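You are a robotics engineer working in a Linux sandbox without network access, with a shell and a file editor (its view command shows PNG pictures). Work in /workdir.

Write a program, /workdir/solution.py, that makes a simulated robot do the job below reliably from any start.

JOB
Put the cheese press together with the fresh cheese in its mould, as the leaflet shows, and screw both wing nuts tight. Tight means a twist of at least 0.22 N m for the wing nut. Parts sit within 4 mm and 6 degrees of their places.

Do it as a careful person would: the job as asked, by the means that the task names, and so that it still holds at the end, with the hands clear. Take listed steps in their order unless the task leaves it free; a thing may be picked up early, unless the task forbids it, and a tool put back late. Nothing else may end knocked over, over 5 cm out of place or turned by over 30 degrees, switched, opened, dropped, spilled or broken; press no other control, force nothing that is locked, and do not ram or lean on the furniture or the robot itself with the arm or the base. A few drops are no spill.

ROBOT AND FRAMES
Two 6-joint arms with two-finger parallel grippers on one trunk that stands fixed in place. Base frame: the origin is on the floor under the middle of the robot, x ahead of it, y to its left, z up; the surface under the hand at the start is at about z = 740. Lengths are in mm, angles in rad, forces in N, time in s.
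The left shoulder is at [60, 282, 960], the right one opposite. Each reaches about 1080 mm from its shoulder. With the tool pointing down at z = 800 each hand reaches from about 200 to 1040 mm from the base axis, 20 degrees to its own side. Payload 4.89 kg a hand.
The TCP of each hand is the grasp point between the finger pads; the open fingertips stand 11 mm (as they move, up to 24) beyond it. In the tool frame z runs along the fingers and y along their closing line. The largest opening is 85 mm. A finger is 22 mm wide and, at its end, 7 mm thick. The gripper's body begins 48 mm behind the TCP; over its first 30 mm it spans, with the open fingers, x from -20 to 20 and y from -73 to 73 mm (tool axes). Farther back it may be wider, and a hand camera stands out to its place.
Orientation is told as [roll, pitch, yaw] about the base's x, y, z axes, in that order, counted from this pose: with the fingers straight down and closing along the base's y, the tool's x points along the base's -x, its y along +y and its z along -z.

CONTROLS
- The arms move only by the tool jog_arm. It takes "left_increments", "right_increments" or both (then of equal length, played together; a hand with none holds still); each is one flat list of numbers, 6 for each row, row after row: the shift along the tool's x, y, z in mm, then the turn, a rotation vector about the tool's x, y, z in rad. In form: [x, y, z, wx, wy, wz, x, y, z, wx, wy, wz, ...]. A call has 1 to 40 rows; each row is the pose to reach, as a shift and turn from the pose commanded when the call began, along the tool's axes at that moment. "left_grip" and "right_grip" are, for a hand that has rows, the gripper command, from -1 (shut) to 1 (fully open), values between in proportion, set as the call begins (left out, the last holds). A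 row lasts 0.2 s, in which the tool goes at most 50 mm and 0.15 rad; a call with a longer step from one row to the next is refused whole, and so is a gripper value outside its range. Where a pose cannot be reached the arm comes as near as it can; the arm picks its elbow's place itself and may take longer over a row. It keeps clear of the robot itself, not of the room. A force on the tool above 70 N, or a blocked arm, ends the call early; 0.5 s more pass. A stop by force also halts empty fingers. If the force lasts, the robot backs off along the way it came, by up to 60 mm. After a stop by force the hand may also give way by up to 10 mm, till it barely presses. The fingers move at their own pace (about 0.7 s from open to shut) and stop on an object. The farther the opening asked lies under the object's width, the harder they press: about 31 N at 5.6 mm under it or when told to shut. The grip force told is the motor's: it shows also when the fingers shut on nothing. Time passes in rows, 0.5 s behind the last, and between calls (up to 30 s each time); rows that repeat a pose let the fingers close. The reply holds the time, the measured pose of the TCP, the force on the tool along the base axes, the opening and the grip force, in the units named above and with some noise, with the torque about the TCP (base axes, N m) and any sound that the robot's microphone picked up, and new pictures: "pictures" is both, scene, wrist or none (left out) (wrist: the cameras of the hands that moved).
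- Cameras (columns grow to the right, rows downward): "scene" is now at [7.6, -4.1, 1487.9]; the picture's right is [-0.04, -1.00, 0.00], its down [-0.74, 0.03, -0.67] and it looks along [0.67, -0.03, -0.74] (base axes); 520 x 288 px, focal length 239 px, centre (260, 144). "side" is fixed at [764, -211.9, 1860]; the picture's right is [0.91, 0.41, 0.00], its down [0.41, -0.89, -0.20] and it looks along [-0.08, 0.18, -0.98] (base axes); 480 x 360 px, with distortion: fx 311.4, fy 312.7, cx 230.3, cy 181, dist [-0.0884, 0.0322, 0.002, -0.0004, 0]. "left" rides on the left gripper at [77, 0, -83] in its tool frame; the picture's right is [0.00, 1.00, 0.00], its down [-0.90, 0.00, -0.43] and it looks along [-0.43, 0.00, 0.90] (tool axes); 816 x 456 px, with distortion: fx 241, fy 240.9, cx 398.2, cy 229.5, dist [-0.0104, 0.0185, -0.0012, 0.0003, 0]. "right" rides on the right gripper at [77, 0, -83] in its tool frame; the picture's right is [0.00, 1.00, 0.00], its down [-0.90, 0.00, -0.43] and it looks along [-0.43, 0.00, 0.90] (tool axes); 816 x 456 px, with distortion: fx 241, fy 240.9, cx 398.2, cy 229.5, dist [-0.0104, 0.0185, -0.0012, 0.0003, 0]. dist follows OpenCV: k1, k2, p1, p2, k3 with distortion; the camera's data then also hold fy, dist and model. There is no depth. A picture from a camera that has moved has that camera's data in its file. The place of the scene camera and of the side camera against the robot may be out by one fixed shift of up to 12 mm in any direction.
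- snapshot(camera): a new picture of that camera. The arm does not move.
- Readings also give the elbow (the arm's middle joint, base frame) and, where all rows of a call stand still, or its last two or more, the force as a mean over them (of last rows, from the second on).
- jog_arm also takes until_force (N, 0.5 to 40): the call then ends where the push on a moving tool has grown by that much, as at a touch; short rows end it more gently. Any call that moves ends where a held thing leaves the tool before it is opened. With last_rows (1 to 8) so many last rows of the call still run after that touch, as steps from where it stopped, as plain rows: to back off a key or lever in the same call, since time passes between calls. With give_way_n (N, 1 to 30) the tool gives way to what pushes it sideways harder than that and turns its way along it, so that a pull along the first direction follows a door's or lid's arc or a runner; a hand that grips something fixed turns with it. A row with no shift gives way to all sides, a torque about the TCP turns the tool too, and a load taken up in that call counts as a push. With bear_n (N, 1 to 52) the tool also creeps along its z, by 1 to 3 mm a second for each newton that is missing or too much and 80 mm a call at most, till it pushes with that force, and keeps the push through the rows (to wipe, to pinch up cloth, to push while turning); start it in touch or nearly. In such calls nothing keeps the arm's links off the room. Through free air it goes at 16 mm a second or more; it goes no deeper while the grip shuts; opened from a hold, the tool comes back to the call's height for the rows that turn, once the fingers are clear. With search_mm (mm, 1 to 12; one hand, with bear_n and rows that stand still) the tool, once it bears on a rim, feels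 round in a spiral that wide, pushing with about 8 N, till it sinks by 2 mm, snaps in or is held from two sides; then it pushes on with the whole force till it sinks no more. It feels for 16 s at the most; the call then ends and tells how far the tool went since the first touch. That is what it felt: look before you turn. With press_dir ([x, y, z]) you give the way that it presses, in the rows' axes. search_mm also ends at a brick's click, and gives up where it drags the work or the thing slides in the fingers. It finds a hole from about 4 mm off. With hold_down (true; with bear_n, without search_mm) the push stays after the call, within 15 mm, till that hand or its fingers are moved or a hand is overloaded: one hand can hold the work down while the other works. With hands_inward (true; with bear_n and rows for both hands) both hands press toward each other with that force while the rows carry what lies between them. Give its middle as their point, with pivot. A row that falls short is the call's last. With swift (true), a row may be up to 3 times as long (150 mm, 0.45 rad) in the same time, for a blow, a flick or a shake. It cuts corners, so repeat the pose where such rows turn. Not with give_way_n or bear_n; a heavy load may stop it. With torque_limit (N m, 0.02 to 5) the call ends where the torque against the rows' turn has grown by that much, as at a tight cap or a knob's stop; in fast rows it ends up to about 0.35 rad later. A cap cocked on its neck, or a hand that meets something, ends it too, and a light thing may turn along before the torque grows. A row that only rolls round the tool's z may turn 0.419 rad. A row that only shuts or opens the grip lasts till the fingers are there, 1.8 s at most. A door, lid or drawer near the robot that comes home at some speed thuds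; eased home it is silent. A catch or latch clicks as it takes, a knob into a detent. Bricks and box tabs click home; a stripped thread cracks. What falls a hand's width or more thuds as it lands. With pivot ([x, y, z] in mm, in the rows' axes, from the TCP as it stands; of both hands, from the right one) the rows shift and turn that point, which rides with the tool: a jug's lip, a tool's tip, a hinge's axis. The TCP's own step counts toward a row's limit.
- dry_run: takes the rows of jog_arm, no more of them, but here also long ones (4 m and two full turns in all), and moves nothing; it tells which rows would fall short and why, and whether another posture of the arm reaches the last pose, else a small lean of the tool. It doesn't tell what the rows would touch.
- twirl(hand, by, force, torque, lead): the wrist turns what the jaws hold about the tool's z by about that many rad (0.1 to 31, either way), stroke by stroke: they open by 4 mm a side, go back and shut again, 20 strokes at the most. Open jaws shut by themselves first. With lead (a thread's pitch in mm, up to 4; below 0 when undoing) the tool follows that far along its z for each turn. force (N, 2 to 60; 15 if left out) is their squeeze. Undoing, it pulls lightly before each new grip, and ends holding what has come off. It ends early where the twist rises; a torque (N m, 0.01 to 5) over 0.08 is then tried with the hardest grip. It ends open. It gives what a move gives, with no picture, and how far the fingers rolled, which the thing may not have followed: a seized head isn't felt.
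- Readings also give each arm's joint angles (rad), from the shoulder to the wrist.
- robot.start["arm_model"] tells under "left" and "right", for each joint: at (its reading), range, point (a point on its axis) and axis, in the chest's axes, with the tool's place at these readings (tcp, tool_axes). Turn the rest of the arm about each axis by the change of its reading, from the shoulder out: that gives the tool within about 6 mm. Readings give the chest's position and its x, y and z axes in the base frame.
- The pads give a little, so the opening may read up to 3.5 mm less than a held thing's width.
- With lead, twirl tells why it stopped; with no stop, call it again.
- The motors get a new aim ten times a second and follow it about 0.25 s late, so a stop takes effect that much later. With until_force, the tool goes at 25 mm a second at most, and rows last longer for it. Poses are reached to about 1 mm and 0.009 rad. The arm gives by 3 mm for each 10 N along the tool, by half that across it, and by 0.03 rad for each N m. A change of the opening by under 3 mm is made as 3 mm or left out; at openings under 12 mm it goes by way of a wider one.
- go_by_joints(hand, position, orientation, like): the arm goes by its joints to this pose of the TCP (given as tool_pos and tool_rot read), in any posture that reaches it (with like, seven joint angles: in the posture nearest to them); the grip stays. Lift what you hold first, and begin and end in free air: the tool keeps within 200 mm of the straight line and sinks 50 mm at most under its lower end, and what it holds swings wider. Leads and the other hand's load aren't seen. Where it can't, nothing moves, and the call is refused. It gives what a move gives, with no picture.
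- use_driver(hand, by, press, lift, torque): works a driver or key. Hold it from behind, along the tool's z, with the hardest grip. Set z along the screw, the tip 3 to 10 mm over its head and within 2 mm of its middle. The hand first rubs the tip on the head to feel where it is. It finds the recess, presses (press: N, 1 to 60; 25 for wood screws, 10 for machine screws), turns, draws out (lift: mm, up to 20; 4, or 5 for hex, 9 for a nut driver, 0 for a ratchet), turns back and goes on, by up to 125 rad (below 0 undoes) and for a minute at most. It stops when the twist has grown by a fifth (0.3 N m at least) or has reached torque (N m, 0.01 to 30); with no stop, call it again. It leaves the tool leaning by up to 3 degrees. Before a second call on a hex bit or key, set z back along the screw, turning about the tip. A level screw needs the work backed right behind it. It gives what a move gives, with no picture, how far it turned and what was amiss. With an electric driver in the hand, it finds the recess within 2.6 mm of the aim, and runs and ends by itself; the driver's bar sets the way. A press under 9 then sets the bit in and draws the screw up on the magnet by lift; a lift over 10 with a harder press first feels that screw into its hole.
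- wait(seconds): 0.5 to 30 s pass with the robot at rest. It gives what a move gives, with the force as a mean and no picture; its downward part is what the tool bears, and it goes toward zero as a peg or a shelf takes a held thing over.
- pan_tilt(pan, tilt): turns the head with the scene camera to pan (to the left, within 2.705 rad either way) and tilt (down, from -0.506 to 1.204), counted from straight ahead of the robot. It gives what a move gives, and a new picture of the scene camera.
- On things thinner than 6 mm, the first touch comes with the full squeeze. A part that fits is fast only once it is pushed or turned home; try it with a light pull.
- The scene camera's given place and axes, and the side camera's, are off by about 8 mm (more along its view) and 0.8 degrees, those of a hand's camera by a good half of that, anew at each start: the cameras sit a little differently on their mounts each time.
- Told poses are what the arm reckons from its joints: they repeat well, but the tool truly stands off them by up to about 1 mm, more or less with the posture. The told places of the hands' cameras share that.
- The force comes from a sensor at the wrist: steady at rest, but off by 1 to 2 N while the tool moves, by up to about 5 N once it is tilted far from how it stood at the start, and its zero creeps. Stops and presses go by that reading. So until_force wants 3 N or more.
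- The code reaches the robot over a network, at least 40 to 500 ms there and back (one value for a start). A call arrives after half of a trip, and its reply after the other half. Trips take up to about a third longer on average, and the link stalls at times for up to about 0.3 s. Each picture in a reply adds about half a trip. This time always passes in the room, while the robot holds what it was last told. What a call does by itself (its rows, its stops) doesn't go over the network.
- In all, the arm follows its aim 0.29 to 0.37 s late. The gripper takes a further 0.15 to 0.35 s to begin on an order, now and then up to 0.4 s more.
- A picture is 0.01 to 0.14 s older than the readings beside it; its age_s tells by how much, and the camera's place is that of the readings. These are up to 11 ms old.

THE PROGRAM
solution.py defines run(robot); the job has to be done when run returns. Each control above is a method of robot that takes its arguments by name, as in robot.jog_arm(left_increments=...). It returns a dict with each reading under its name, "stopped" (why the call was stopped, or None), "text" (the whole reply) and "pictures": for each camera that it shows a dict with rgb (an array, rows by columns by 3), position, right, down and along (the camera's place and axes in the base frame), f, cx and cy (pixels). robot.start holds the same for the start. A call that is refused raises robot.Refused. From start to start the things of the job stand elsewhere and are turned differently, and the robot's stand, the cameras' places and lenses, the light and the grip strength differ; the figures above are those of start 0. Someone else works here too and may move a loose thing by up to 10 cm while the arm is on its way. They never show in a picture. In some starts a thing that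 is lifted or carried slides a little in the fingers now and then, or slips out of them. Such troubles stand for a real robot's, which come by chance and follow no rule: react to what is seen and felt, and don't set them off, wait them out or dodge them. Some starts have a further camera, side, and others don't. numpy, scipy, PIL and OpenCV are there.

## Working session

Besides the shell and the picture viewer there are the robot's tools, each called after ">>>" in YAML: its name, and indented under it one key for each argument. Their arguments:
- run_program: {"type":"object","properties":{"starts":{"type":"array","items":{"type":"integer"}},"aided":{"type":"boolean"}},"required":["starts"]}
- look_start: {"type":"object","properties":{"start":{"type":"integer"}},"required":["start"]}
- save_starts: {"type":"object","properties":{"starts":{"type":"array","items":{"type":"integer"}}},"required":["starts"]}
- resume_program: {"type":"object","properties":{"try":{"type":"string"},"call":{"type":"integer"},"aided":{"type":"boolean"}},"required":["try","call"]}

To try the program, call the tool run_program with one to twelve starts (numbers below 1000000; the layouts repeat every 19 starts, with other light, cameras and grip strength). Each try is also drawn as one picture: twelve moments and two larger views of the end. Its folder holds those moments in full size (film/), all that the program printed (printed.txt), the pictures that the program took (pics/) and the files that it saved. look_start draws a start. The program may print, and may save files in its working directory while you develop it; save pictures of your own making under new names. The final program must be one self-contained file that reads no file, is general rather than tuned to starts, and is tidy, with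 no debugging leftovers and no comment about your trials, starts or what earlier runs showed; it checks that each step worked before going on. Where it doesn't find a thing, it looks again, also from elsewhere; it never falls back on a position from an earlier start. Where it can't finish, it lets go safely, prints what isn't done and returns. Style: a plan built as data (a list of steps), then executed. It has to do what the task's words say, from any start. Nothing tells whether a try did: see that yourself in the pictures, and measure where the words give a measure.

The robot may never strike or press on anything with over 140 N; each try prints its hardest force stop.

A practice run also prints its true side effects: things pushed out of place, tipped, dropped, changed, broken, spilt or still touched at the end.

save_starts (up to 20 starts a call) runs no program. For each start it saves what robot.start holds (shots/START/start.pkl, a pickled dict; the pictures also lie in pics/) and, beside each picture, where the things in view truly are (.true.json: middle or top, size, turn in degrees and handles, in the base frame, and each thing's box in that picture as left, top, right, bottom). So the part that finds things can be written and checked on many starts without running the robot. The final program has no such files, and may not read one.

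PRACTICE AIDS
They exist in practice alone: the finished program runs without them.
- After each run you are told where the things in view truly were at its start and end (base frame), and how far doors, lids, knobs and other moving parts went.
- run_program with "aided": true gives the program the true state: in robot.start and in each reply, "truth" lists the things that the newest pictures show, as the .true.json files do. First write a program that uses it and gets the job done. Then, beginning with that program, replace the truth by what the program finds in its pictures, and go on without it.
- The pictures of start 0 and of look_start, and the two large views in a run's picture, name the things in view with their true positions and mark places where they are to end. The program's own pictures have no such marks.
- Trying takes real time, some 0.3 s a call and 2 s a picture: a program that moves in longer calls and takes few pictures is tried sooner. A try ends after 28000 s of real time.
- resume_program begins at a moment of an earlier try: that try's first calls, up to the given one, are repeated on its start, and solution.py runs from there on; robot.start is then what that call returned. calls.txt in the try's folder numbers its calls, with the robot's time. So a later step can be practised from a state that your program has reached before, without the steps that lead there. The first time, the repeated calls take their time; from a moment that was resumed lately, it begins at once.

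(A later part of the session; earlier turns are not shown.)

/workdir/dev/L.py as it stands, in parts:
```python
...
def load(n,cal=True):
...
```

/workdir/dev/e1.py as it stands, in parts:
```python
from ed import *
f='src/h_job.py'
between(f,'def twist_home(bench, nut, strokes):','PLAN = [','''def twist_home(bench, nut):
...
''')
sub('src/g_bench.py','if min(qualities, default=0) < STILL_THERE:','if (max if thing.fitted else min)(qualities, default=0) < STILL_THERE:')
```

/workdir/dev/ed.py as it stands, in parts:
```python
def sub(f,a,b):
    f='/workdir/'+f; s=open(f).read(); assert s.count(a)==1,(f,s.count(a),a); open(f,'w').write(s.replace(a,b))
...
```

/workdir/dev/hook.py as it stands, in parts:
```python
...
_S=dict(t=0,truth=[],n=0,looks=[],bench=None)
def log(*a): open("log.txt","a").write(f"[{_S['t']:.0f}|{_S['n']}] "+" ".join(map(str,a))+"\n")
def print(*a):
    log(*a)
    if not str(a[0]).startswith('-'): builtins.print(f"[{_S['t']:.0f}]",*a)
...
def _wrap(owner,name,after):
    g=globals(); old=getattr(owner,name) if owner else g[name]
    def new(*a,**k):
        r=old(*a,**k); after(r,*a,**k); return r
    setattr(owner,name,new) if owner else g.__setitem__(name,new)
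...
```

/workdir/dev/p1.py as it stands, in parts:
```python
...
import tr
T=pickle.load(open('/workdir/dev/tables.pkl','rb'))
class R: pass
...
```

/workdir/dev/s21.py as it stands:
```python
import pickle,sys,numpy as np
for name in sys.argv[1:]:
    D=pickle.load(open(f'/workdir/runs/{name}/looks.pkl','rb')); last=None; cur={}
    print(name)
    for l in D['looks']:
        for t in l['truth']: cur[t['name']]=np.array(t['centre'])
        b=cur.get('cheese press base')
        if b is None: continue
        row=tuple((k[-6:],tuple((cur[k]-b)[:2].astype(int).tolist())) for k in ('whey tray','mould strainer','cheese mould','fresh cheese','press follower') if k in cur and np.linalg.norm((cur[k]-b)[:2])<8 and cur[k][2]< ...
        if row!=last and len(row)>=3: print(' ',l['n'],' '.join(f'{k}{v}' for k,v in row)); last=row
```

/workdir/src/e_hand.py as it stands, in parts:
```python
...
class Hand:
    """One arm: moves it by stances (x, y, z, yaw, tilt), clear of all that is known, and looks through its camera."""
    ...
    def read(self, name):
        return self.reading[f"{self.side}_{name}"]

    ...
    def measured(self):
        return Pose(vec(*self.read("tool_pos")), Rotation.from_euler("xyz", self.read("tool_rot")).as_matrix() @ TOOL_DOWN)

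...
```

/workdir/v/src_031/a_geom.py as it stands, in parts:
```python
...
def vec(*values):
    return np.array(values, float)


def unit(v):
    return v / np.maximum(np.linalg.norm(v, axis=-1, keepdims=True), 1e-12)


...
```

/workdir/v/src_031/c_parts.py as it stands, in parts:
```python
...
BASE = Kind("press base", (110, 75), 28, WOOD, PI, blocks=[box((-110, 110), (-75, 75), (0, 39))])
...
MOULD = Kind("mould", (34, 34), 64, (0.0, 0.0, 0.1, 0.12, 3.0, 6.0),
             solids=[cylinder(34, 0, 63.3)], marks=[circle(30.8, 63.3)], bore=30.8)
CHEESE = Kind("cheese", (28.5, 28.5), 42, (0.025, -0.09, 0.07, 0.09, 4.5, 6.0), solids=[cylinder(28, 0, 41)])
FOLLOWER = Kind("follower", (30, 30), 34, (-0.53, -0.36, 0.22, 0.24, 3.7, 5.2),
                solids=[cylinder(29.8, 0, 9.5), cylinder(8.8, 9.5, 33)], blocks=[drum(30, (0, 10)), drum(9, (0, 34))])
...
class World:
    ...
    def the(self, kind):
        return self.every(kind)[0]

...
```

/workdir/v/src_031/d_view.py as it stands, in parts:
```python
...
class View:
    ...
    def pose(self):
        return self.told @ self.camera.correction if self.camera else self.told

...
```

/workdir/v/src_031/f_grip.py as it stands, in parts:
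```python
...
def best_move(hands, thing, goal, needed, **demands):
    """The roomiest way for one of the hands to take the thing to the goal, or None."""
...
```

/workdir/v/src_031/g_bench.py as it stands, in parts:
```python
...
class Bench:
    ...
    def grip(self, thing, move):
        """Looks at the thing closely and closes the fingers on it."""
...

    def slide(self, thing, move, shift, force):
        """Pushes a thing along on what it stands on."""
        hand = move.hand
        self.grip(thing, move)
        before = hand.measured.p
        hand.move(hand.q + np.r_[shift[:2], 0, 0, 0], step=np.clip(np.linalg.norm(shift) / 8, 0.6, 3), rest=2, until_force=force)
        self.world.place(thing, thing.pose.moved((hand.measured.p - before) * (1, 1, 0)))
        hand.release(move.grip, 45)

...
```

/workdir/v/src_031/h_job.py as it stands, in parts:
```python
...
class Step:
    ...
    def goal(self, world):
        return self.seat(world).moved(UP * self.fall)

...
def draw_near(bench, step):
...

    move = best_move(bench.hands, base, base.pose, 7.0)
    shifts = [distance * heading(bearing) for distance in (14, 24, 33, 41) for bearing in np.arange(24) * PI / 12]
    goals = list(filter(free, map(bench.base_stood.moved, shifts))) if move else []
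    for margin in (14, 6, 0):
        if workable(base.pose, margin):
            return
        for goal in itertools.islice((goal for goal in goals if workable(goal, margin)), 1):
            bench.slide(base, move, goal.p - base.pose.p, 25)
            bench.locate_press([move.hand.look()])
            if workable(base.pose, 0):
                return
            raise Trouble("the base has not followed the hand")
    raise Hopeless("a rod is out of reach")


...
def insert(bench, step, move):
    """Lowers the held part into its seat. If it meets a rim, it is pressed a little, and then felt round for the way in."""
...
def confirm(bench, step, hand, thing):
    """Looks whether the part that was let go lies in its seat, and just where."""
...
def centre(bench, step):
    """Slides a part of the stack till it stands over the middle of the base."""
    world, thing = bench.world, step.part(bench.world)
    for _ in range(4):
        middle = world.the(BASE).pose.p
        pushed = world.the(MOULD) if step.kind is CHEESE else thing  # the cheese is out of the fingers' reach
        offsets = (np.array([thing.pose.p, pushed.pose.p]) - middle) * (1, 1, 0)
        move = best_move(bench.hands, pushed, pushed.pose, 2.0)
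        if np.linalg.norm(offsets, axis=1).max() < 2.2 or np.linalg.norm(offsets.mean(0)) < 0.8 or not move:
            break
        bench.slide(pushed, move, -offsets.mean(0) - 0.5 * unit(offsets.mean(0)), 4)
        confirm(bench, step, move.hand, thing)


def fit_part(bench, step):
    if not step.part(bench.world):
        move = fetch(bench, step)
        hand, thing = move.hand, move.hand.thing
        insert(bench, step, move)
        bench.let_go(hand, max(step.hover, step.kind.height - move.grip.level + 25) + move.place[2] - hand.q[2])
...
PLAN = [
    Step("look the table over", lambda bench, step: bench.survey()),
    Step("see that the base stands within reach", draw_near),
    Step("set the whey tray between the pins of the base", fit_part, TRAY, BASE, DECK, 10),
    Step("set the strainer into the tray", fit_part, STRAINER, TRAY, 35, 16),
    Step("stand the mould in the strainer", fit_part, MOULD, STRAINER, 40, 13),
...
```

```bash
cd /workdir && ls runs/040_start300 runs/040_start300/film | head -50; ls dev; cat runs/040_start300/printed.txt | head -40
```

```text
runs/040_start300:
calls.txt
film
film.png
pics
printed.txt
solution.py

runs/040_start300/film:
00_0s.png
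01_47s.png
02_128s.png
03_183s.png
04_258s.png
05_365s.png
06_506s.png
07_696s.png
08_955s.png
09_1119s.png
10_1317s.png
11_1543s.png
L.py
R.py
ba.py
c1.py
c2.py
c3.py
cal0.pkl
cals.pkl
camu.py
col1.py
d1.py
d2.py
d3.py
d4.py
e1.py
e10.py
e11.py
e2.py
e3.py
e4.py
e5.py
e6.py
e7.py
e8.py
e9.py
ed.py
f1.py
f2.py
fake.py
hook.py
lg
lib0.py
lib1.py
m1.py
m2.py
m3.py
mk.sh
mont.py
p1.py
p2.py
plot.py
s1.py
s10.py
s11.py
s12.py
s13.py
s14.py
s15.py
s16.py
s17.py
s18.py
s19.py
s2.py
s20.py
s21.py
s22.py
s23.py
s24.py
s25.py
s3.py
s4.py
s5.py
s6.py
s7.py
s8.py
s9.py
selfmap.pkl
t1.py
t2.py
t3.py
tables.pkl
tr.py
v1.py
world19.pkl
world20.pkl
world21.pkl
world23.pkl
world24.pkl
world25.pkl
world26.pkl
world28.pkl
world32.pkl
world33.pkl
world36.pkl
x1.py
x2.py
x3.py
x4.py
x5.py
x6.py
x7.py
x8.py
- look the table over
- see that the base stands within reach
- set the whey tray between the pins of the base
- set the strainer into the tray
- stand the mould in the strainer
- put the cheese into the mould
- lay the follower on the cheese
- set the pusher block over the follower's knob
- slide the bar down both rods
- slide a spacer onto a rod
- slide a spacer onto a rod
- slide a spring onto a rod
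- slide a spring onto a rod
- slide a collar onto a rod
- slide a collar onto a rod
- screw a wing nut down a rod
- screw a wing nut down a rod
- tighten both wing nuts
- take the hands clear
The press is put together and both wing nuts are tight.
```

```bash
cd /workdir && ls -d runs/029* runs/037* runs/036* runs/034* ; OMP_NUM_THREADS=1 python dev/s21.py $(cd runs; ls -d 037*) 2>&1 | cut -c1-130 | head -120
```

```text
runs/029_start106
runs/029_start109
runs/029_start110
runs/029_start111
runs/029_start112
runs/029_start113
runs/029_start114
runs/029_start115
runs/029_start117
runs/029_start127
runs/034_start202
runs/034_start203
runs/036_start202
runs/037_start201
runs/037_start202
runs/037_start204
runs/037_start221
037_start201
  103 y tray(1, 0) rainer(1, -1)  mould(2, 0)
  129 y tray(1, 0) rainer(0, -1)  mould(-1, 0) cheese(-3, 0)
  154 y tray(1, 0) rainer(0, -1)  mould(-1, 0) cheese(-3, 0) llower(-1, 0)
  371 y tray(1, 0) rainer(0, -1)  mould(-1, -1) cheese(-3, 0) llower(-1, 0)
  469 y tray(1, 0) rainer(0, 0)  mould(-1, 0) cheese(-2, 0) llower(-1, 0)
  561 y tray(0, 0) rainer(-1, -1)  mould(-1, -1) cheese(-3, 0) llower(-2, 0)
  596 y tray(1, -1) rainer(0, -2)  mould(-1, -2) cheese(-3, -2) llower(-1, -2)
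  625 y tray(1, -1) rainer(0, -2)  mould(-1, -1) cheese(-3, -1) llower(-1, -1)
037_start202
  114 y tray(1, 1) rainer(1, 1)  mould(0, 0)
  140 y tray(1, 1) rainer(1, 1)  mould(0, 0) cheese(0, -1)
  165 y tray(1, 1) rainer(1, 1)  mould(0, 0) cheese(0, -1) llower(0, 0)
  211 y tray(1, 1) rainer(1, 1)  mould(0, 0) cheese(0, -1) llower(0, 1)
  413 y tray(1, 1) rainer(1, 1)  mould(0, 0) cheese(1, -1) llower(0, 1)
  494 y tray(1, 1) rainer(1, 1)  mould(0, 0) cheese(0, -1) llower(0, 1)
  586 y tray(1, 0) rainer(1, 0)  mould(0, 0) cheese(0, -1) llower(0, 0)
  614 y tray(1, 0) rainer(1, 0)  mould(0, 0) cheese(1, -1) llower(0, 0)
  642 y tray(0, 0) rainer(0, 0)  mould(0, 0) cheese(0, -1) llower(0, 0)
  655 y tray(1, 0) rainer(1, 0)  mould(1, 0) cheese(1, -1) llower(1, 0)
037_start204
  116 y tray(0, 1) rainer(0, 0)  mould(0, -1)
  142 y tray(0, 1) rainer(0, 0)  mould(0, -1) cheese(0, -1)
  167 y tray(0, 1) rainer(0, 0)  mould(0, -1) cheese(0, 0) llower(0, 0)
  192 y tray(0, 1) rainer(0, 0)  mould(0, -1) cheese(0, -1) llower(0, 0)
  270 y tray(0, 1) rainer(-1, 0)  mould(0, -1) cheese(-1, 0) llower(0, 0)
  322 y tray(0, 1) rainer(-1, 0)  mould(0, -1) cheese(-1, -1) llower(0, -1)
  349 y tray(0, 1) rainer(-1, 0)  mould(0, -1) cheese(-1, -1) llower(0, 0)
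  374 y tray(0, 1) rainer(-1, 0)  mould(0, -1) cheese(-1, -1) llower(0, -1)
  472 y tray(0, 0) rainer(0, 0)  mould(0, -1) cheese(0, -1) llower(0, -1)
  625 y tray(0, 1) rainer(0, 0)  mould(0, 0) cheese(0, 0) llower(0, 0)
  654 y tray(-1, 1) rainer(-1, -1)  mould(-1, -1) cheese(-1, -1) llower(-1, -1)
  681 y tray(-1, 1) rainer(-1, -1)  mould(0, -1) cheese(-1, -1) llower(-1, -1)
037_start221
  115 y tray(1, 0) rainer(1, 1)  mould(1, 2)
  141 y tray(0, 0) rainer(0, 2)  mould(0, 2) cheese(-2, 5)
  158 y tray(0, 0) rainer(1, 0)  mould(2, -1) cheese(0, 2)
  184 y tray(0, 0) rainer(1, 0)  mould(1, 0) cheese(0, 2) llower(2, 0)
  237 y tray(0, 0) rainer(1, 0)  mould(2, 0) cheese(0, 2) llower(2, 0)
  265 y tray(1, 0) rainer(1, 0)  mould(2, 0) cheese(0, 2) llower(2, 0)
  291 y tray(1, -1) rainer(2, 0)  mould(2, 0) cheese(1, 1) llower(2, 0)
  402 y tray(1, 0) rainer(2, 0)  mould(2, 1) cheese(1, 2) llower(2, 1)
  485 y tray(1, -1) rainer(2, 0)  mould(2, 0) cheese(1, 1) llower(2, 0)
  576 y tray(1, 0) rainer(2, 0)  mould(2, 0) cheese(1, 2) llower(2, 0)
  610 y tray(0, 0) rainer(0, 0)  mould(0, 1) cheese(-2, 2) llower(0, 0)
  639 y tray(0, 0) rainer(0, 0)  mould(1, 1) cheese(-1, 2) llower(1, 0)
  652 y tray(1, -1) rainer(0, 0)  mould(1, 0) cheese(-1, 2) llower(1, 0)
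```

```bash
cd /workdir && cat src/f_grip.py | sed -n 1,60p; sed -n 60,229p src/e_hand.py
```

```text
# ---------------------------------------------------------------- choosing how to take a part and how to set it down

PAD = 11.0  # half the width of a finger
TILTS = (0, 0.2, -0.2, 0.4, -0.35, 0.6)
TILTS_WHEN_LYING = (0, 0.35, -0.35, 0.7, -0.7, 0.87)
TILT_RANGE = (-0.73, 0.9)


@dataclass(frozen=True)
class Grip:
    width: float            # of what lies between the pads
    level: float            # how far over the part's bottom the fingertips stay
    spare: float = 16.0     # the fingers open wider by this much to go round the part,
    slack: float = 9.0      # and by this much to let it go;
    squeeze: float = 10.0   # to hold it they are told to shut by this much,
    give: float = 3.5       # and may then read this much less
    spots: tuple = ((0, 0, 0),)  # where on the part the hand takes it: x, y and its yaw
    aside: float = 0.0      # how far from that spot the pads stay, on the side that the hand leans to
    gentle: bool = False    # soft things get no more force than lifts them


GRIPS = {
    BASE: Grip(65, 33, spots=((0, 60, PI / 2), (0, -60, PI / 2))),  # across two of its pins
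    TRAY: Grip(2.7, 9, spare=18, slack=12, give=1.5, spots=((0, 54.5, 0), (0, -54.5, 0))),
    STRAINER: Grip(77, 8, spare=8, slack=8),
    MOULD: Grip(68, 44),
    CHEESE: Grip(57, 26, slack=2.5, squeeze=1.7, gentle=True),
    FOLLOWER: Grip(18, 22, slack=8),
    PUSHER: Grip(40, 28),
    BAR: Grip(36, 4, spots=((15, 0, 0),)),
    SPACER: Grip(26, 5),
    SPRING: Grip(19, 20),
    COLLAR: Grip(26, 1.8),
    NUT: Grip(43, 7, spare=13),
}
END_ON = {  # for shifting a part that lies where it can't be taken across
    NUT: Grip(24, 1.5, spare=14, squeeze=4, give=2.5, aside=7),  # by one wing: between the two a finger may wedge
    PUSHER: Grip(46, 6), SPACER: Grip(14, 1.5), SPRING: Grip(38, 1.5, give=8), COLLAR: Grip(8, 1.5),
}


def ways_to_grip(kind, lying):
    """Grips, each with the tool's pose in the part's frame."""
    grip = GRIPS[kind]
    if lying:
        rest, tilts = kind.resting(PI / 2), TILTS_WHEN_LYING
        across = replace(grip, level=max(1.5, kind.half[0] - 14))
        ways = [(across, (max(0, 16 - kind.height / 2), 0, yaw)) for yaw in (0, PI)]
        ways += [(END_ON[kind], (0, 0, yaw)) for yaw in (PI / 2, -PI / 2) if kind in END_ON]
    else:
        rest, tilts = Pose(vec(0, 0, 0)), TILTS
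        ways = [(grip, spot) for spot in grip.spots]
    for (grip, (x, y, yaw)), tilt in itertools.product(ways, tilts):
        R = tool_axes(yaw, tilt)
        ahead = math.copysign(grip.aside * (1 + abs(tilt) / 3), tilt) - 8 * math.sin(tilt)
        tips = vec(x, y, grip.level + PAD * abs(math.sin(tilt))) + heading(yaw) * ahead
        yield grip, rest.inv @ Pose(tips - R[:, 2] * fingertip(grip.width), R)

            self.hold = held.pose
            view.load = Thing(self.thing.kind, view.tool @ self.hold)
        return view

    # keeping clear

    def clearance(self, stances, opening=None, without=(), load=None, table=True):
        """The least gap of arm, hand and load (a thing and its hold) at each stance."""
        stances = np.atleast_2d(stances)
        joints, arm, arm_radii = arm_posture(self.side, stances)
        balls = hand_balls(self.opening if opening is None else opening)
        if load:
            carried = load[0].kind.balls()
            balls = np.vstack([balls, np.c_[load[1](carried[:, :3]), carried[:, 3]]])
        hand = np.einsum("nij,kj->nki", tool_axes(stances[:, 3], stances[:, 4]), balls[:, :3]) + stances[:, None, :3]
        blocks = self.world.blocks(without, table) + self.other.outline()
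        gap = gaps(np.concatenate([arm, hand], 1), np.r_[arm_radii, balls[:, 3]], blocks, far=2 * self.MARGIN).min(1)
        allowed = [np.abs(joints - posture)[:, :3].max(1) > 0.12 for posture in self.barred]
        return np.where(np.all([within_reach(joints), *allowed], 0), gap, np.minimum(gap, BEYOND_REACH))

    def outline(self):
        """This arm at rest, as an obstacle to the other one."""
        q = self.q if self.home is None else self.home
        _, centres, radii = arm_posture(self.side, q[None])
        balls = [*zip(centres[0, ::2], radii[::2] + 25), (tool_pose(q)(UP * -40), 85), (tool_pose(q)(UP * -130), 105)]
        shoulder = drum(220, (0, SHOULDER[2] + 100), SHOULDER[0], -SHOULDER[1] * self.outward)
        return [shoulder] + [drum(r, (c[2] - r, c[2] + r), *c[:2]) for c, r in balls]

    def find_way(self, goal, lowest):
        """A path that keeps as low as what lies under it allows, and between its ends no lower than `lowest`."""
        load = self.thing and (self.thing, self.hold)
        ends = self.clearance([self.q, goal], load=load)
        if not within_reach(arm_posture(self.side, goal[None])[0])[0]:
            raise Trouble("that place is out of reach")

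        def clear(path, wanted=self.MARGIN / 2):
            steps = subdivide(path, 8, 0.05)
            away = np.linalg.norm((steps[:, None] - [self.q, goal]) * (1, 1, 1, 60, 200), axis=2)
            needed = np.minimum(np.minimum(ends, 6) - 1.5 + (away - 25).clip(0) / 12, wanted).min(1)
            return (self.clearance(steps, load=load) >= needed).all()

        if np.linalg.norm((goal - self.q)[:2]) < 25 and clear([self.q, goal]):
            return [goal]
        chance = np.random.default_rng(0)
        for attempt in range(40):
            between = []
            for share in np.linspace(0, 1, min(2, (attempt + 7) // 8) + 2)[1:-1]:
                q = self.q + (goal - self.q) * (share + chance.uniform(-0.5, 0.5, 5)).clip(0, 1)
                between.append(vec(*(q[:2] + chance.normal(0, 30 + 3 * attempt, 2)), 0, q[3], q[4] * chance.random()))
            route = subdivide(np.array([self.q, *between, goal]) * (1, 1, 0, 1, 1), 18, 0.1)
            heights = lowest + np.arange(0, max(1160 - lowest, 60), 20.0)
            grid = route[:, None] + heights[:, None] * (0, 0, 1, 0, 0)
            free = self.clearance(grid.reshape(-1, 5), load=load).reshape(len(route), -1)
            free = free >= np.minimum(self.MARGIN, free.max(1, keepdims=True) - 1)
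            floor = heights[free.argmax(1)]
            floor[[0, -1]] = np.maximum(floor[[0, -1]], (self.q[2], goal[2]))
            apart = np.abs(np.arange(len(route))[:, None] - np.arange(len(route)))
            for profile in ((floor - 30 * (apart - 1).clip(0)).max(1), np.full(len(route), floor.max())):
                path = [self.q, *(route + profile[:, None] * (0, 0, 1, 0, 0)), goal]
                if clear(path, self.MARGIN / (2 if attempt < 8 else 4)):
                    return path[1:]
        raise Trouble("no clear way there")

    # moving

    def jog(self, poses, opening=None, **options):
        """One call of the arm through these poses; keeps count of what it has been told."""
        rows = [self.aim.inv @ pose for pose in poses]
        options[f"{self.side}_increments"] = [float(v) for row in rows for v in (*row.p, *rotvec(row.R))]
        if opening is not None:
            self.opening = float(np.clip(opening, 0, FULL_OPENING))
            options[f"{self.side}_grip"] = 2 * self.opening / FULL_OPENING - 1
        self.reading = self.robot.jog_arm(**options)
        beyond = next((line for line in self.reading["text"].splitlines() if "out of reach" in line), None)
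        stopped, start, now = self.reading["stopped"] or beyond, self.aim, self.measured
        if stopped and "row's line" in stopped and "torque_limit" not in options:
            way = unit(poses[-1].p - start.p)
            self.aim = Pose(start.p + way * ((now.p - start.p) @ way), poses[-1].R)
        elif stopped or {"bear_n", "give_way_n"} & set(options):
            self.aim = now
        else:
            self.aim = poses[-1]
        self.q = wound(self.side, stance_of(self.aim))
        if self.thing and stopped and "left the tool" in stopped:
            raise Dropped("it has slipped out of the fingers")
        return stopped

    def move(self, *stances, step=36.0, angle=0.135, rest=0, **options):
        """Goes through the stances in straight lines. Returns why it stopped short, if it did."""
        rows = subdivide([self.q, *stances], step, angle)[1:]
        rows = np.vstack([rows] + [rows[-1:]] * rest)
        first = self.aim.inv @ tool_pose(rows[0])
        if np.linalg.norm(rotvec(first.R)) > 0.145:  # a stop may leave the hand more askew than one row can make up
            stopped = self.jog([self.aim @ Pose(first.p * s, turn(rotvec(first.R) * s)) for s in np.arange(1, 17) / 16], **options)
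            if stopped:
                return stopped
        while len(rows):
            turned = np.linalg.norm(rows[:40, 3:] - self.q[3:], axis=1)
            count = int(np.argmax(np.r_[turned > 3.0, True]))
            stopped = self.jog([tool_pose(q) for q in rows[:count]], **options)
            if stopped:
                return stopped
            rows = rows[count:]
        return None

    def go(self, *stances, **options):
        """A move through free air, which has to arrive. What it falls short by is allowed for in the next one."""
        way = subdivide([self.q, *stances], 30, 0.1)
        stopped = self.move(*stances, **options)
        miss = self.aim.inv @ self.measured
        if stopped or np.linalg.norm(miss.p) > 6 or np.linalg.norm(rotvec(miss.R)) > 0.06:
            self.aim = self.measured
            self.q = wound(self.side, stance_of(self.aim))
            trouble = Bumped if self.reading["stopped"] else Trouble
            if stopped and "would meet" in stopped:
                self.turn_back(way)
            raise trouble(f"the {self.side} arm did not get there ({stopped or 'it fell short'})")
        self.aim = self.aim @ Pose(miss.p / 2, turn(rotvec(miss.R) / 2))

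    def turn_back(self, way):
        """The robot has halted the arm on this way, to keep it off itself: goes back, and keeps out of there from now on."""
        reached = np.linalg.norm((way - self.q) * (1, 1, 1, 100, 200), axis=1).argmin()
        self.barred += list(arm_posture(self.side, way[reached:reached + 6])[0])
        self.move(*way[max(reached - 2, 0)::-1])

    def roll(self, by, pace=0.39, sink=0.0, **options):
        """Turns the tool about its own axis, clockwise from above, by so much a row. Returns why it stopped short."""
        shares = np.linspace(0, 1, math.ceil(abs(by) / pace) + 1)[1:]
        return self.jog([self.aim @ Pose(UP * sink * s, turn(UP * by * s)) for s in (*shares, 1, 1)], **options)

    def travel(self, goal, lowest=TABLE_Z + 90):
        """Goes to the goal round what is in the way. A part is carried slowly, and no higher than need be."""
        lowest = min(lowest, self.q[2], goal[2]) if self.thing else lowest
        path, self.glimpses = self.find_way(wound(self.side, goal), lowest), []
        self.go(*thinned([self.q, *path]), rest=1, step=20.0 if self.thing else 36.0)

    def park(self):
        if self.home is None:
            places = np.array([(x, y * self.outward, 1130, 0, 0) for x in (360, 420) for y in range(430, 229, -50)], float)
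            self.home = places[self.clearance(places, FULL_OPENING).clip(max=30).argmax()]
        if np.abs((self.q - self.home) * (1, 1, 1, 50, 50)).max() > 4:
            self.travel(self.home)

    def set_opening(self, opening):
        self.jog([self.aim], opening)

    def close(self, grip):
        """Returns whether the fingers have met what they should."""
        self.set_opening(max(0, grip.width - grip.squeeze))
        for more in (0.6, 1.2) if grip.gentle else ():
            if self.read("grip_force") < 1.0:
                self.set_opening(grip.width + 3)
                self.set_opening(grip.width - grip.squeeze - more)
        return grip.width - grip.give < self.width < grip.width + 3

    def release(self, grip, rise):
        self.set_opening(grip.width + grip.slack)
        self.go(raised(self.q, 10), raised(self.q, rise), step=15, rest=1)

    def near(self, q):
        """The stance with its yaw counted from the present one."""
        return vec(*q[:3], self.q[3] + wrap(q[3] - self.q[3]), q[4])


def thinned(path):
    """The corners of a path, without its start and the points that lie on a straight stretch."""
    path = np.array(path)
    path = path[np.r_[True, np.abs(np.diff(path, axis=0)).max(1) > 1e-6]]
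    ways = unit(np.diff(path, axis=0) * (1, 1, 1, 200, 200))
    return [*path[1:-1][(ways[:-1] * ways[1:]).sum(1) < 0.9999], path[-1]]
```

```bash
cd /workdir && cp -r src v/src_candidate_3 && python - <<'E'
import sys; sys.path.insert(0,'/workdir/dev')
from ed import *
sub('src/g_bench.py','''    def slide(self, thing, move, shift, force):
        """Pushes a thing along on what it stands on."""
        hand = move.hand
        self.grip(thing, move)
        before = hand.measured.p
        hand.move(hand.q + np.r_[shift[:2], 0, 0, 0], step=np.clip(np.linalg.norm(shift) / 8, 0.6, 3), rest=2, until_force=force)
''','''    def slide(self, thing, move, shifts, force):
        """Pushes a thing along on what it stands on, to one shift from its place after the other."""
        hand = move.hand
        self.grip(thing, move)
        start, before = hand.q, hand.measured.p
        for shift in shifts:
            hand.move(start + np.r_[shift[:2], 0, 0, 0], step=np.clip(np.linalg.norm(shift) / 8, 0.6, 3), rest=2, until_force=force)
''')
sub('src/h_job.py','bench.slide(base, move, goal.p - base.pose.p, 25)','bench.slide(base, move, [goal.p - base.pose.p], 25)')
sub('src/h_job.py','''    for _ in range(4):
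        middle = world.the(BASE).pose.p
        pushed = world.the(MOULD) if step.kind is CHEESE else thing  # the cheese is out of the fingers' reach
        offsets = (np.array([thing.pose.p, pushed.pose.p]) - middle) * (1, 1, 0)
        move = best_move(bench.hands, pushed, pushed.pose, 2.0)
        if np.linalg.norm(offsets, axis=1).max() < 2.2 or np.linalg.norm(offsets.mean(0)) < 0.8 or not move:
            break
        bench.slide(pushed, move, -offsets.mean(0) - 0.5 * unit(offsets.mean(0)), 4)
        confirm(bench, step, move.hand, thing)
''','''    pushed = world.the(MOULD) if step.kind is CHEESE else thing  # the cheese is out of the fingers' reach
    for allowed in (1.5, 1.8, 2.2, 2.5) if step.kind is CHEESE else (2.2,) * 4:
        offsets = (np.array([thing.pose.p, pushed.pose.p]) - world.the(BASE).pose.p) * (1, 1, 0)
        aside, home = offsets[0] - offsets[1], -offsets.mean(0)
        move = best_move(bench.hands, pushed, pushed.pose, 2.0)
        if np.linalg.norm([*offsets, aside], axis=1).max() < allowed or not move:
            break
        if np.linalg.norm(aside) > 1.2:  # the mould's wall first nudges the cheese over, and then stands back from it
            shifts = [-offsets[1] - 3.5 * unit(aside), -offsets[1]]
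        else:
            shifts = [home + 0.5 * unit(home)]
        bench.slide(pushed, move, shifts, 4)
        confirm(bench, step, move.hand, thing)
''')
E
cat > dev/x5.py <<'E'

# ======== development only: stops after the follower
del PLAN[7:]
def _rel(r,b,step,*a):
    T={t['name']:np.array(t['centre']) for t in _S['truth']}; B=T.get('cheese press base'); W=b.world
    if step.kind in (MOULD,CHEESE,FOLLOWER) and B is not None: log('  REL',step.kind.name,'true',*[(T[k]-B)[:2] for k in ('whey tray','mould strainer','cheese mould','fresh cheese') if k in T],'seen',*[(W.the(k).pose.p-W.the(BASE).pose.p)[:2] for k in (MOULD,CHEESE)])
_wrap(None,'confirm',_rel)
_mv=Hand.move
def _move(h,*st,**k):
    r=_mv(h,*st,**k)
    if k.get('until_force')==4 and k.get('rest')==2: log('  REL stroke to',st[-1][:2],'at',h.measured.p[:2],'F',vec(*h.read('force')),r or '')
    return r
Hand.move=_move
E
dev/mk.sh dev/hook.py dev/x5.py; python - <<'E'
import pickle
D=pickle.load(open('/workdir/runs/037_start221/looks.pkl','rb'))
print(D['looks'][30]['truth'][:2])
E
```

```text
[{'name': 'cheese press base', 'centre': [724.0, -40.0, 858.0], 'size': [220.0, 150.0, 237.0], 'yaw': -178.0, 'tilt': 0, 'foot_top_z': [740.0, 977.0]}, {'name': 'whey tray', 'centre': [725.0, -40.0, 781.0], 'size': [111.0, 111.0, 20.0], 'yaw': 2.0, 'tilt': 0, 'foot_top_z': [771.0, 791.0]}]
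```

>>> run_program:
  starts: [300,304,308,221]
  aided: true

```text
start 300: the program ran to its end; ended at 393 s after 192 calls; force stops 0; side effects: none; picture: runs/041_start300/film.png
truly, at the start (base frame, mm): cheese press base middle [678.0, 17.0, 858.0], turned -178.0 degrees; whey tray middle [540.0, 266.0, 750.0], turned 90.0 degrees; mould strainer middle [661.0, 375.0, 749.0], turned -104.0 degrees; cheese mould middle [518.0, 451.0, 772.0], turned -57.0 degrees; fresh cheese middle [797.0, 286.0, 761.0], turned 173.0 degrees; press follower middle [812.0, 161.0, 757.0], turned -155.0 degrees; pusher block middle [638.0, -132.0, 763.0], turned 166.0 degrees; press bar middle [488.0, -185.0, 749.0], turned 87.0 degrees; spring spacer middle [605.0, 165.0, 747.0], turned 22.0 degrees; press spring middle [540.0, -246.0, 759.0], turned -131.0 degrees; brass collar middle [517.0, -8.0, 744.0], turned -10.0 degrees; spring spacer middle [647.0, -258.0, 747.0], turned -104.0 degrees; press spring middle [625.0, -213.0, 759.0], turned -22.0 degrees; brass collar middle [489.0, -337.0, 744.0], turned -67.0 degrees; wing nut middle [565.0, -417.0, 749.0], turned 4.0 degrees; wing nut middle [559.0, -164.0, 749.0], turned 77.0 degrees
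truly, at the end (base frame, mm): cheese press base middle [678.0, 16.0, 858.0], turned -178.0 degrees; whey tray middle [679.0, 16.0, 781.0], turned 92.0 degrees; mould strainer middle [680.0, 17.0, 784.0], turned -103.0 degrees; cheese mould middle [679.0, 17.0, 812.0], turned -56.0 degrees; fresh cheese middle [678.0, 18.0, 801.0], turned 169.0 degrees; press follower middle [679.0, 18.0, 839.0], turned -155.0 degrees; pusher block middle [638.0, -132.0, 763.0], turned 166.0 degrees; press bar middle [488.0, -185.0, 749.0], turned 87.0 degrees; spring spacer middle [605.0, 165.0, 747.0], turned 22.0 degrees; press spring middle [540.0, -246.0, 759.0], turned -131.0 degrees; brass collar middle [517.0, -8.0, 744.0], turned -10.0 degrees; spring spacer middle [647.0, -258.0, 747.0], turned -104.0 degrees; press spring middle [625.0, -213.0, 759.0], turned -22.0 degrees; brass collar middle [489.0, -337.0, 744.0], turned -67.0 degrees; wing nut middle [565.0, -417.0, 749.0], turned 4.0 degrees; wing nut middle [559.0, -164.0, 749.0], turned 77.0 degrees
[98]   trouble: the whey tray is no longer where it was seen
[393] The press is put together and both wing nuts are tight.

start 304: the program ran to its end; ended at 370 s after 203 calls; force stops 0; side effects: none; picture: runs/041_start304/film.png
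truly, at the start (base frame, mm): cheese press base middle [656.0, 26.0, 858.0], turned -92.0 degrees; whey tray middle [510.0, 240.0, 750.0], turned 108.0 degrees; mould strainer middle [557.0, 424.0, 749.0], turned 1.0 degrees; cheese mould middle [779.0, 424.0, 772.0], turned -50.0 degrees; fresh cheese middle [634.0, 234.0, 768.0], turned 109.0 degrees; press follower middle [821.0, 142.0, 757.0], turned -160.0 degrees; pusher block middle [526.0, -291.0, 763.0], turned -12.0 degrees; press bar middle [506.0, -84.0, 749.0], turned 83.0 degrees; spring spacer middle [649.0, -256.0, 747.0], turned -176.0 degrees; press spring middle [602.0, -129.0, 759.0], turned -169.0 degrees; brass collar middle [518.0, -394.0, 744.0], turned -38.0 degrees; spring spacer middle [605.0, -449.0, 747.0], turned 38.0 degrees; press spring middle [787.0, -9.0, 759.0], turned 156.0 degrees; brass collar middle [522.0, -466.0, 744.0], turned -50.0 degrees; wing nut middle [586.0, -186.0, 749.0], turned 87.0 degrees; wing nut middle [636.0, -323.0, 749.0], turned -37.0 degrees
truly, at the end (base frame, mm): cheese press base middle [656.0, 26.0, 858.0], turned -92.0 degrees; whey tray middle [656.0, 27.0, 781.0], turned 88.0 degrees; mould strainer middle [656.0, 27.0, 784.0], turned 1.0 degrees; cheese mould middle [655.0, 26.0, 812.0], turned -51.0 degrees; fresh cheese middle [656.0, 25.0, 801.0], turned 95.0 degrees; press follower middle [655.0, 27.0, 839.0], turned -167.0 degrees; pusher block middle [526.0, -291.0, 763.0], turned -12.0 degrees; press bar middle [506.0, -84.0, 749.0], turned 83.0 degrees; spring spacer middle [649.0, -256.0, 747.0], turned -176.0 degrees; press spring middle [602.0, -129.0, 759.0], turned -169.0 degrees; brass collar middle [518.0, -394.0, 744.0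], turned -38.0 degrees; spring spacer middle [605.0, -449.0, 747.0], turned 38.0 degrees; press spring middle [787.0, -9.0, 759.0], turned 156.0 degrees; brass collar middle [522.0, -466.0, 744.0], turned -50.0 degrees; wing nut middle [586.0, -186.0, 749.0], turned 87.0 degrees; wing nut middle [636.0, -323.0, 749.0], turned -37.0 degrees
[204]   trouble: the cheese is no longer where it was seen
[370] The press is put together and both wing nuts are tight.

start 308: the program ran to its end; ended at 376 s after 195 calls; force stops 0; side effects: none; picture: runs/041_start308/film.png
truly, at the start (base frame, mm): cheese press base middle [732.0, 44.0, 858.0], turned -44.0 degrees; whey tray middle [542.0, 277.0, 750.0], turned -90.0 degrees; mould strainer middle [637.0, 418.0, 749.0], turned 175.0 degrees; cheese mould middle [824.0, 245.0, 772.0], turned 39.0 degrees; fresh cheese middle [513.0, 141.0, 761.0], turned 9.0 degrees; press follower middle [823.0, 386.0, 757.0], turned -7.0 degrees; pusher block middle [525.0, 31.0, 763.0], turned 51.0 degrees; press bar middle [523.0, -230.0, 749.0], turned -82.0 degrees; spring spacer middle [637.0, -167.0, 747.0], turned 166.0 degrees; press spring middle [462.0, -227.0, 759.0], turned -120.0 degrees; brass collar middle [462.0, 60.0, 744.0], turned -173.0 degrees; spring spacer middle [616.0, -118.0, 747.0], turned -1.0 degrees; press spring middle [530.0, -79.0, 759.0], turned -31.0 degrees; brass collar middle [622.0, -323.0, 744.0], turned -85.0 degrees; wing nut middle [562.0, -492.0, 749.0], turned -6.0 degrees; wing nut middle [625.0, -268.0, 749.0], turned -14.0 degrees
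truly, at the end (base frame, mm): cheese press base middle [732.0, 44.0, 858.0], turned -44.0 degrees; whey tray middle [731.0, 44.0, 781.0], turned -44.0 degrees; mould strainer middle [732.0, 44.0, 784.0], turned 175.0 degrees; cheese mould middle [732.0, 44.0, 812.0], turned -6.0 degrees; fresh cheese middle [732.0, 45.0, 801.0], turned 11.0 degrees; press follower middle [731.0, 45.0, 839.0], turned -37.0 degrees; pusher block middle [525.0, 31.0, 763.0], turned 51.0 degrees; press bar middle [523.0, -230.0, 749.0], turned -82.0 degrees; spring spacer middle [637.0, -167.0, 747.0], turned 166.0 degrees; press spring middle [462.0, -227.0, 759.0], turned -120.0 degrees; brass collar middle [462.0, 60.0, 744.0], turned -173.0 degrees; spring spacer middle [616.0, -118.0, 747.0], turned -1.0 degrees; press spring middle [530.0, -79.0, 759.0], turned -31.0 degrees; brass collar middle [622.0, -323.0, 744.0], turned -85.0 degrees; wing nut middle [562.0, -492.0, 749.0], turned -6.0 degrees; wing nut middle [625.0, -268.0, 749.0], turned -14.0 degrees
[376] The press is put together and both wing nuts are tight.

start 221: the program ran to its end; ended at 328 s after 185 calls; force stops 0; side effects: none; picture: runs/041_start221/film.png
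truly, at the start (base frame, mm): cheese press base middle [761.0, -50.0, 858.0], turned 180.0 degrees; whey tray middle [550.0, 198.0, 750.0], turned 2.0 degrees; mould strainer middle [480.0, 383.0, 749.0], turned -115.0 degrees; cheese mould middle [601.0, 378.0, 772.0], turned -64.0 degrees; fresh cheese middle [807.0, 129.0, 761.0], turned 103.0 degrees; press follower middle [822.0, 376.0, 757.0], turned -49.0 degrees; pusher block middle [644.0, -426.0, 763.0], turned 127.0 degrees; press bar middle [496.0, -295.0, 749.0], turned -91.0 degrees; spring spacer middle [620.0, -253.0, 747.0], turned 106.0 degrees; press spring middle [579.0, -114.0, 759.0], turned -19.0 degrees; brass collar middle [511.0, -95.0, 744.0], turned 126.0 degrees; spring spacer middle [601.0, -184.0, 747.0], turned -29.0 degrees; press spring middle [464.0, -89.0, 759.0], turned 153.0 degrees; brass collar middle [517.0, -502.0, 744.0], turned 76.0 degrees; wing nut middle [434.0, -409.0, 749.0], turned -120.0 degrees; wing nut middle [583.0, -53.0, 749.0], turned -65.0 degrees
truly, at the end (base frame, mm): cheese press base middle [723.0, -40.0, 858.0], turned -178.0 degrees; whey tray middle [724.0, -40.0, 781.0], turned 1.0 degrees; mould strainer middle [725.0, -40.0, 784.0], turned -116.0 degrees; cheese mould middle [724.0, -40.0, 812.0], turned -64.0 degrees; fresh cheese middle [723.0, -39.0, 801.0], turned 100.0 degrees; press follower middle [724.0, -40.0, 839.0], turned -50.0 degrees; pusher block middle [644.0, -426.0, 763.0], turned 127.0 degrees; press bar middle [536.0, -246.0, 749.0], turned -91.0 degrees; spring spacer middle [620.0, -253.0, 747.0], turned 106.0 degrees; press spring middle [579.0, -114.0, 759.0], turned -19.0 degrees; brass collar middle [511.0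, -95.0, 744.0], turned 126.0 degrees; spring spacer middle [601.0, -184.0, 747.0], turned -29.0 degrees; press spring middle [464.0, -89.0, 759.0], turned 153.0 degrees; brass collar middle [517.0, -502.0, 744.0], turned 76.0 degrees; wing nut middle [434.0, -409.0, 749.0], turned -120.0 degrees; wing nut middle [583.0, -53.0, 749.0], turned -65.0 degrees
[328] The press is put together and both wing nuts are tight.
```

```bash
cd /workdir; for d in runs/041_*; do echo $d; grep REL $d/log.txt | cut -c1-190; done; diff -r src v/src_candidate_3 | head -60
```

```text
runs/041_start221
[220|117]   REL mould true [1. 0.] [1. 1.] [1. 1.] [ 84. 169.] seen [0.4 1.6] [ 84.5 169.1]
[256|143]   REL cheese true [1. 0.] [0. 1.] [-1.  1.] [-4.  2.] seen [-1.6  1.4] [-2.8  1. ]
[269|152]   REL stroke to [726.4 -39.5] at [726.5 -39.8] F [0.  0.3 0.3] 
[272|153]   REL stroke to [723.1 -40.6] at [723.6 -40.5] F [ 0.5 -0.1  0.1] 
[278|159]   REL cheese true [1. 0.] [2. 0.] [1. 0.] [0. 1.] seen [0.2 0.1] [-0.2  0.1]
[322|184]   REL follower true [1. 0.] [2. 0.] [1. 0.] [0. 1.] seen [-0.   0.3] [-0.2  0.1]
runs/041_start300
[271|124]   REL mould true [1. 0.] [0. 0.] [0. 0.] [119. 270.] seen [-0.2  0.7] [117.7 270.5]
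[316|150]   REL cheese true [1. 0.] [0. 1.] [-1.  1.] [-4.  2.] seen [-1.3  1. ] [-2.5  1. ]
[331|159]   REL stroke to [681.6  16.4] at [681.7  16.7] F [-1.5 -0.8 -0.3] 
[334|160]   REL stroke to [678.1  16.4] at [678.7  16.4] F [ 0.5 -0.2 -1. ] 
[342|166]   REL cheese true [1. 0.] [2. 1.] [1. 1.] [0. 2.] seen [0.8 0.7] [0.4 1.1]
[386|191]   REL follower true [1. 0.] [2. 1.] [1. 1.] [0. 2.] seen [0.5 1. ] [0.4 1.1]
runs/041_start304
[196|104]   REL mould true [0. 1.] [-1.  1.] [-1.  1.] [-22. 208.] seen [-1.  1.] [-21.3 213.6]
[265|144]   REL cheese true [0. 1.] [ 0. -1.] [ 1. -1.] [ 0. -3.] seen [ 0.8 -1.3] [ 1.6 -2.1]
[288|154]   REL stroke to [655.6  27.5] at [655.7  26.7] F [-0.2  0.4  0.6] 
[295|160]   REL cheese true [0. 1.] [0. 0.] [-1.  1.] [ 0. -2.] seen [-0.4  0.5] [-0.4 -1.5]
[318|170]   REL stroke to [655.8  29.4] at [655.5  28.9] F [ 0.5 -1.6  0.3] 
[321|171]   REL stroke to [655.8  25.9] at [655.5  25.7] F [0.6 0.8 0.1] 
[328|177]   REL cheese true [0. 1.] [0. 1.] [-1.  0.] [ 0. -1.] seen [-0.4  0.2] [ 0.8 -0.2]
[364|202]   REL follower true [0. 1.] [0. 1.] [-1.  0.] [ 0. -1.] seen [-0.7  0.3] [ 0.8 -0.2]
runs/041_start308
[197|93]   REL stroke to [731.7  43.7] at [731.   43.4] F [-0.5  0.6  2.9] 
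[252|125]   REL mould true [-2.  0.] [-1.  0.] [-1.  0.] [-219.   97.] seen [-1.2  0.5] [-217.9   99.4]
[300|153]   REL cheese true [-2.  0.] [-1.  2.] [0. 3.] [0. 6.] seen [-0.5  2.9] [0.3 4.5]
[317|162]   REL stroke to [731.   41.2] at [731.6  41.6] F [0.5 1.1 2.4] 
[320|163]   REL stroke to [732.6  44.4] at [732.4  43.4] F [-0.7 -0.5  2.7] 
[328|169]   REL cheese true [-1.  0.] [0. 0.] [0. 0.] [0. 1.] seen [-0.1  0.4] [0.3 0.8]
[369|194]   REL follower true [-1.  0.] [0. 0.] [0. 0.] [0. 1.] seen [-0.2  0.5] [0.4 0.8]
diff -r src/g_bench.py v/src_candidate_3/g_bench.py
247,248c247,248
<     def slide(self, thing, move, shifts, force):
<         """Pushes a thing along on what it stands on, to one shift from its place after the other."""
---
>     def slide(self, thing, move, shift, force):
>         """Pushes a thing along on what it stands on."""
251,253c251,252
<         start, before = hand.q, hand.measured.p
<         for shift in shifts:
<             hand.move(start + np.r_[shift[:2], 0, 0, 0], step=np.clip(np.linalg.norm(shift) / 8, 0.6, 3), rest=2, until_force=force)
---
>         before = hand.measured.p
>         hand.move(hand.q + np.r_[shift[:2], 0, 0, 0], step=np.clip(np.linalg.norm(shift) / 8, 0.6, 3), rest=2, until_force=force)
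diff -r src/h_job.py v/src_candidate_3/h_job.py
64c64
<             bench.slide(base, move, [goal.p - base.pose.p], 25)
---
>             bench.slide(base, move, goal.p - base.pose.p, 25)
188,191c188,191
<     pushed = world.the(MOULD) if step.kind is CHEESE else thing  # the cheese is out of the fingers' reach
<     for allowed in (1.5, 1.8, 2.2, 2.5) if step.kind is CHEESE else (2.2,) * 4:
<         offsets = (np.array([thing.pose.p, pushed.pose.p]) - world.the(BASE).pose.p) * (1, 1, 0)
<         aside, home = offsets[0] - offsets[1], -offsets.mean(0)
---
>     for _ in range(4):
>         middle = world.the(BASE).pose.p
>         pushed = world.the(MOULD) if step.kind is CHEESE else thing  # the cheese is out of the fingers' reach
>         offsets = (np.array([thing.pose.p, pushed.pose.p]) - middle) * (1, 1, 0)
193c193
<         if np.linalg.norm([*offsets, aside], axis=1).max() < allowed or not move:
---
>         if np.linalg.norm(offsets, axis=1).max() < 2.2 or np.linalg.norm(offsets.mean(0)) < 0.8 or not move:
195,199c195
<         if np.linalg.norm(aside) > 1.2:  # the mould's wall first nudges the cheese over, and then stands back from it
<             shifts = [-offsets[1] - 3.5 * unit(aside), -offsets[1]]
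<         else:
<             shifts = [home + 0.5 * unit(home)]
<         bench.slide(pushed, move, shifts, 4)
---
>         bench.slide(pushed, move, -offsets.mean(0) - 0.5 * unit(offsets.mean(0)), 4)
```

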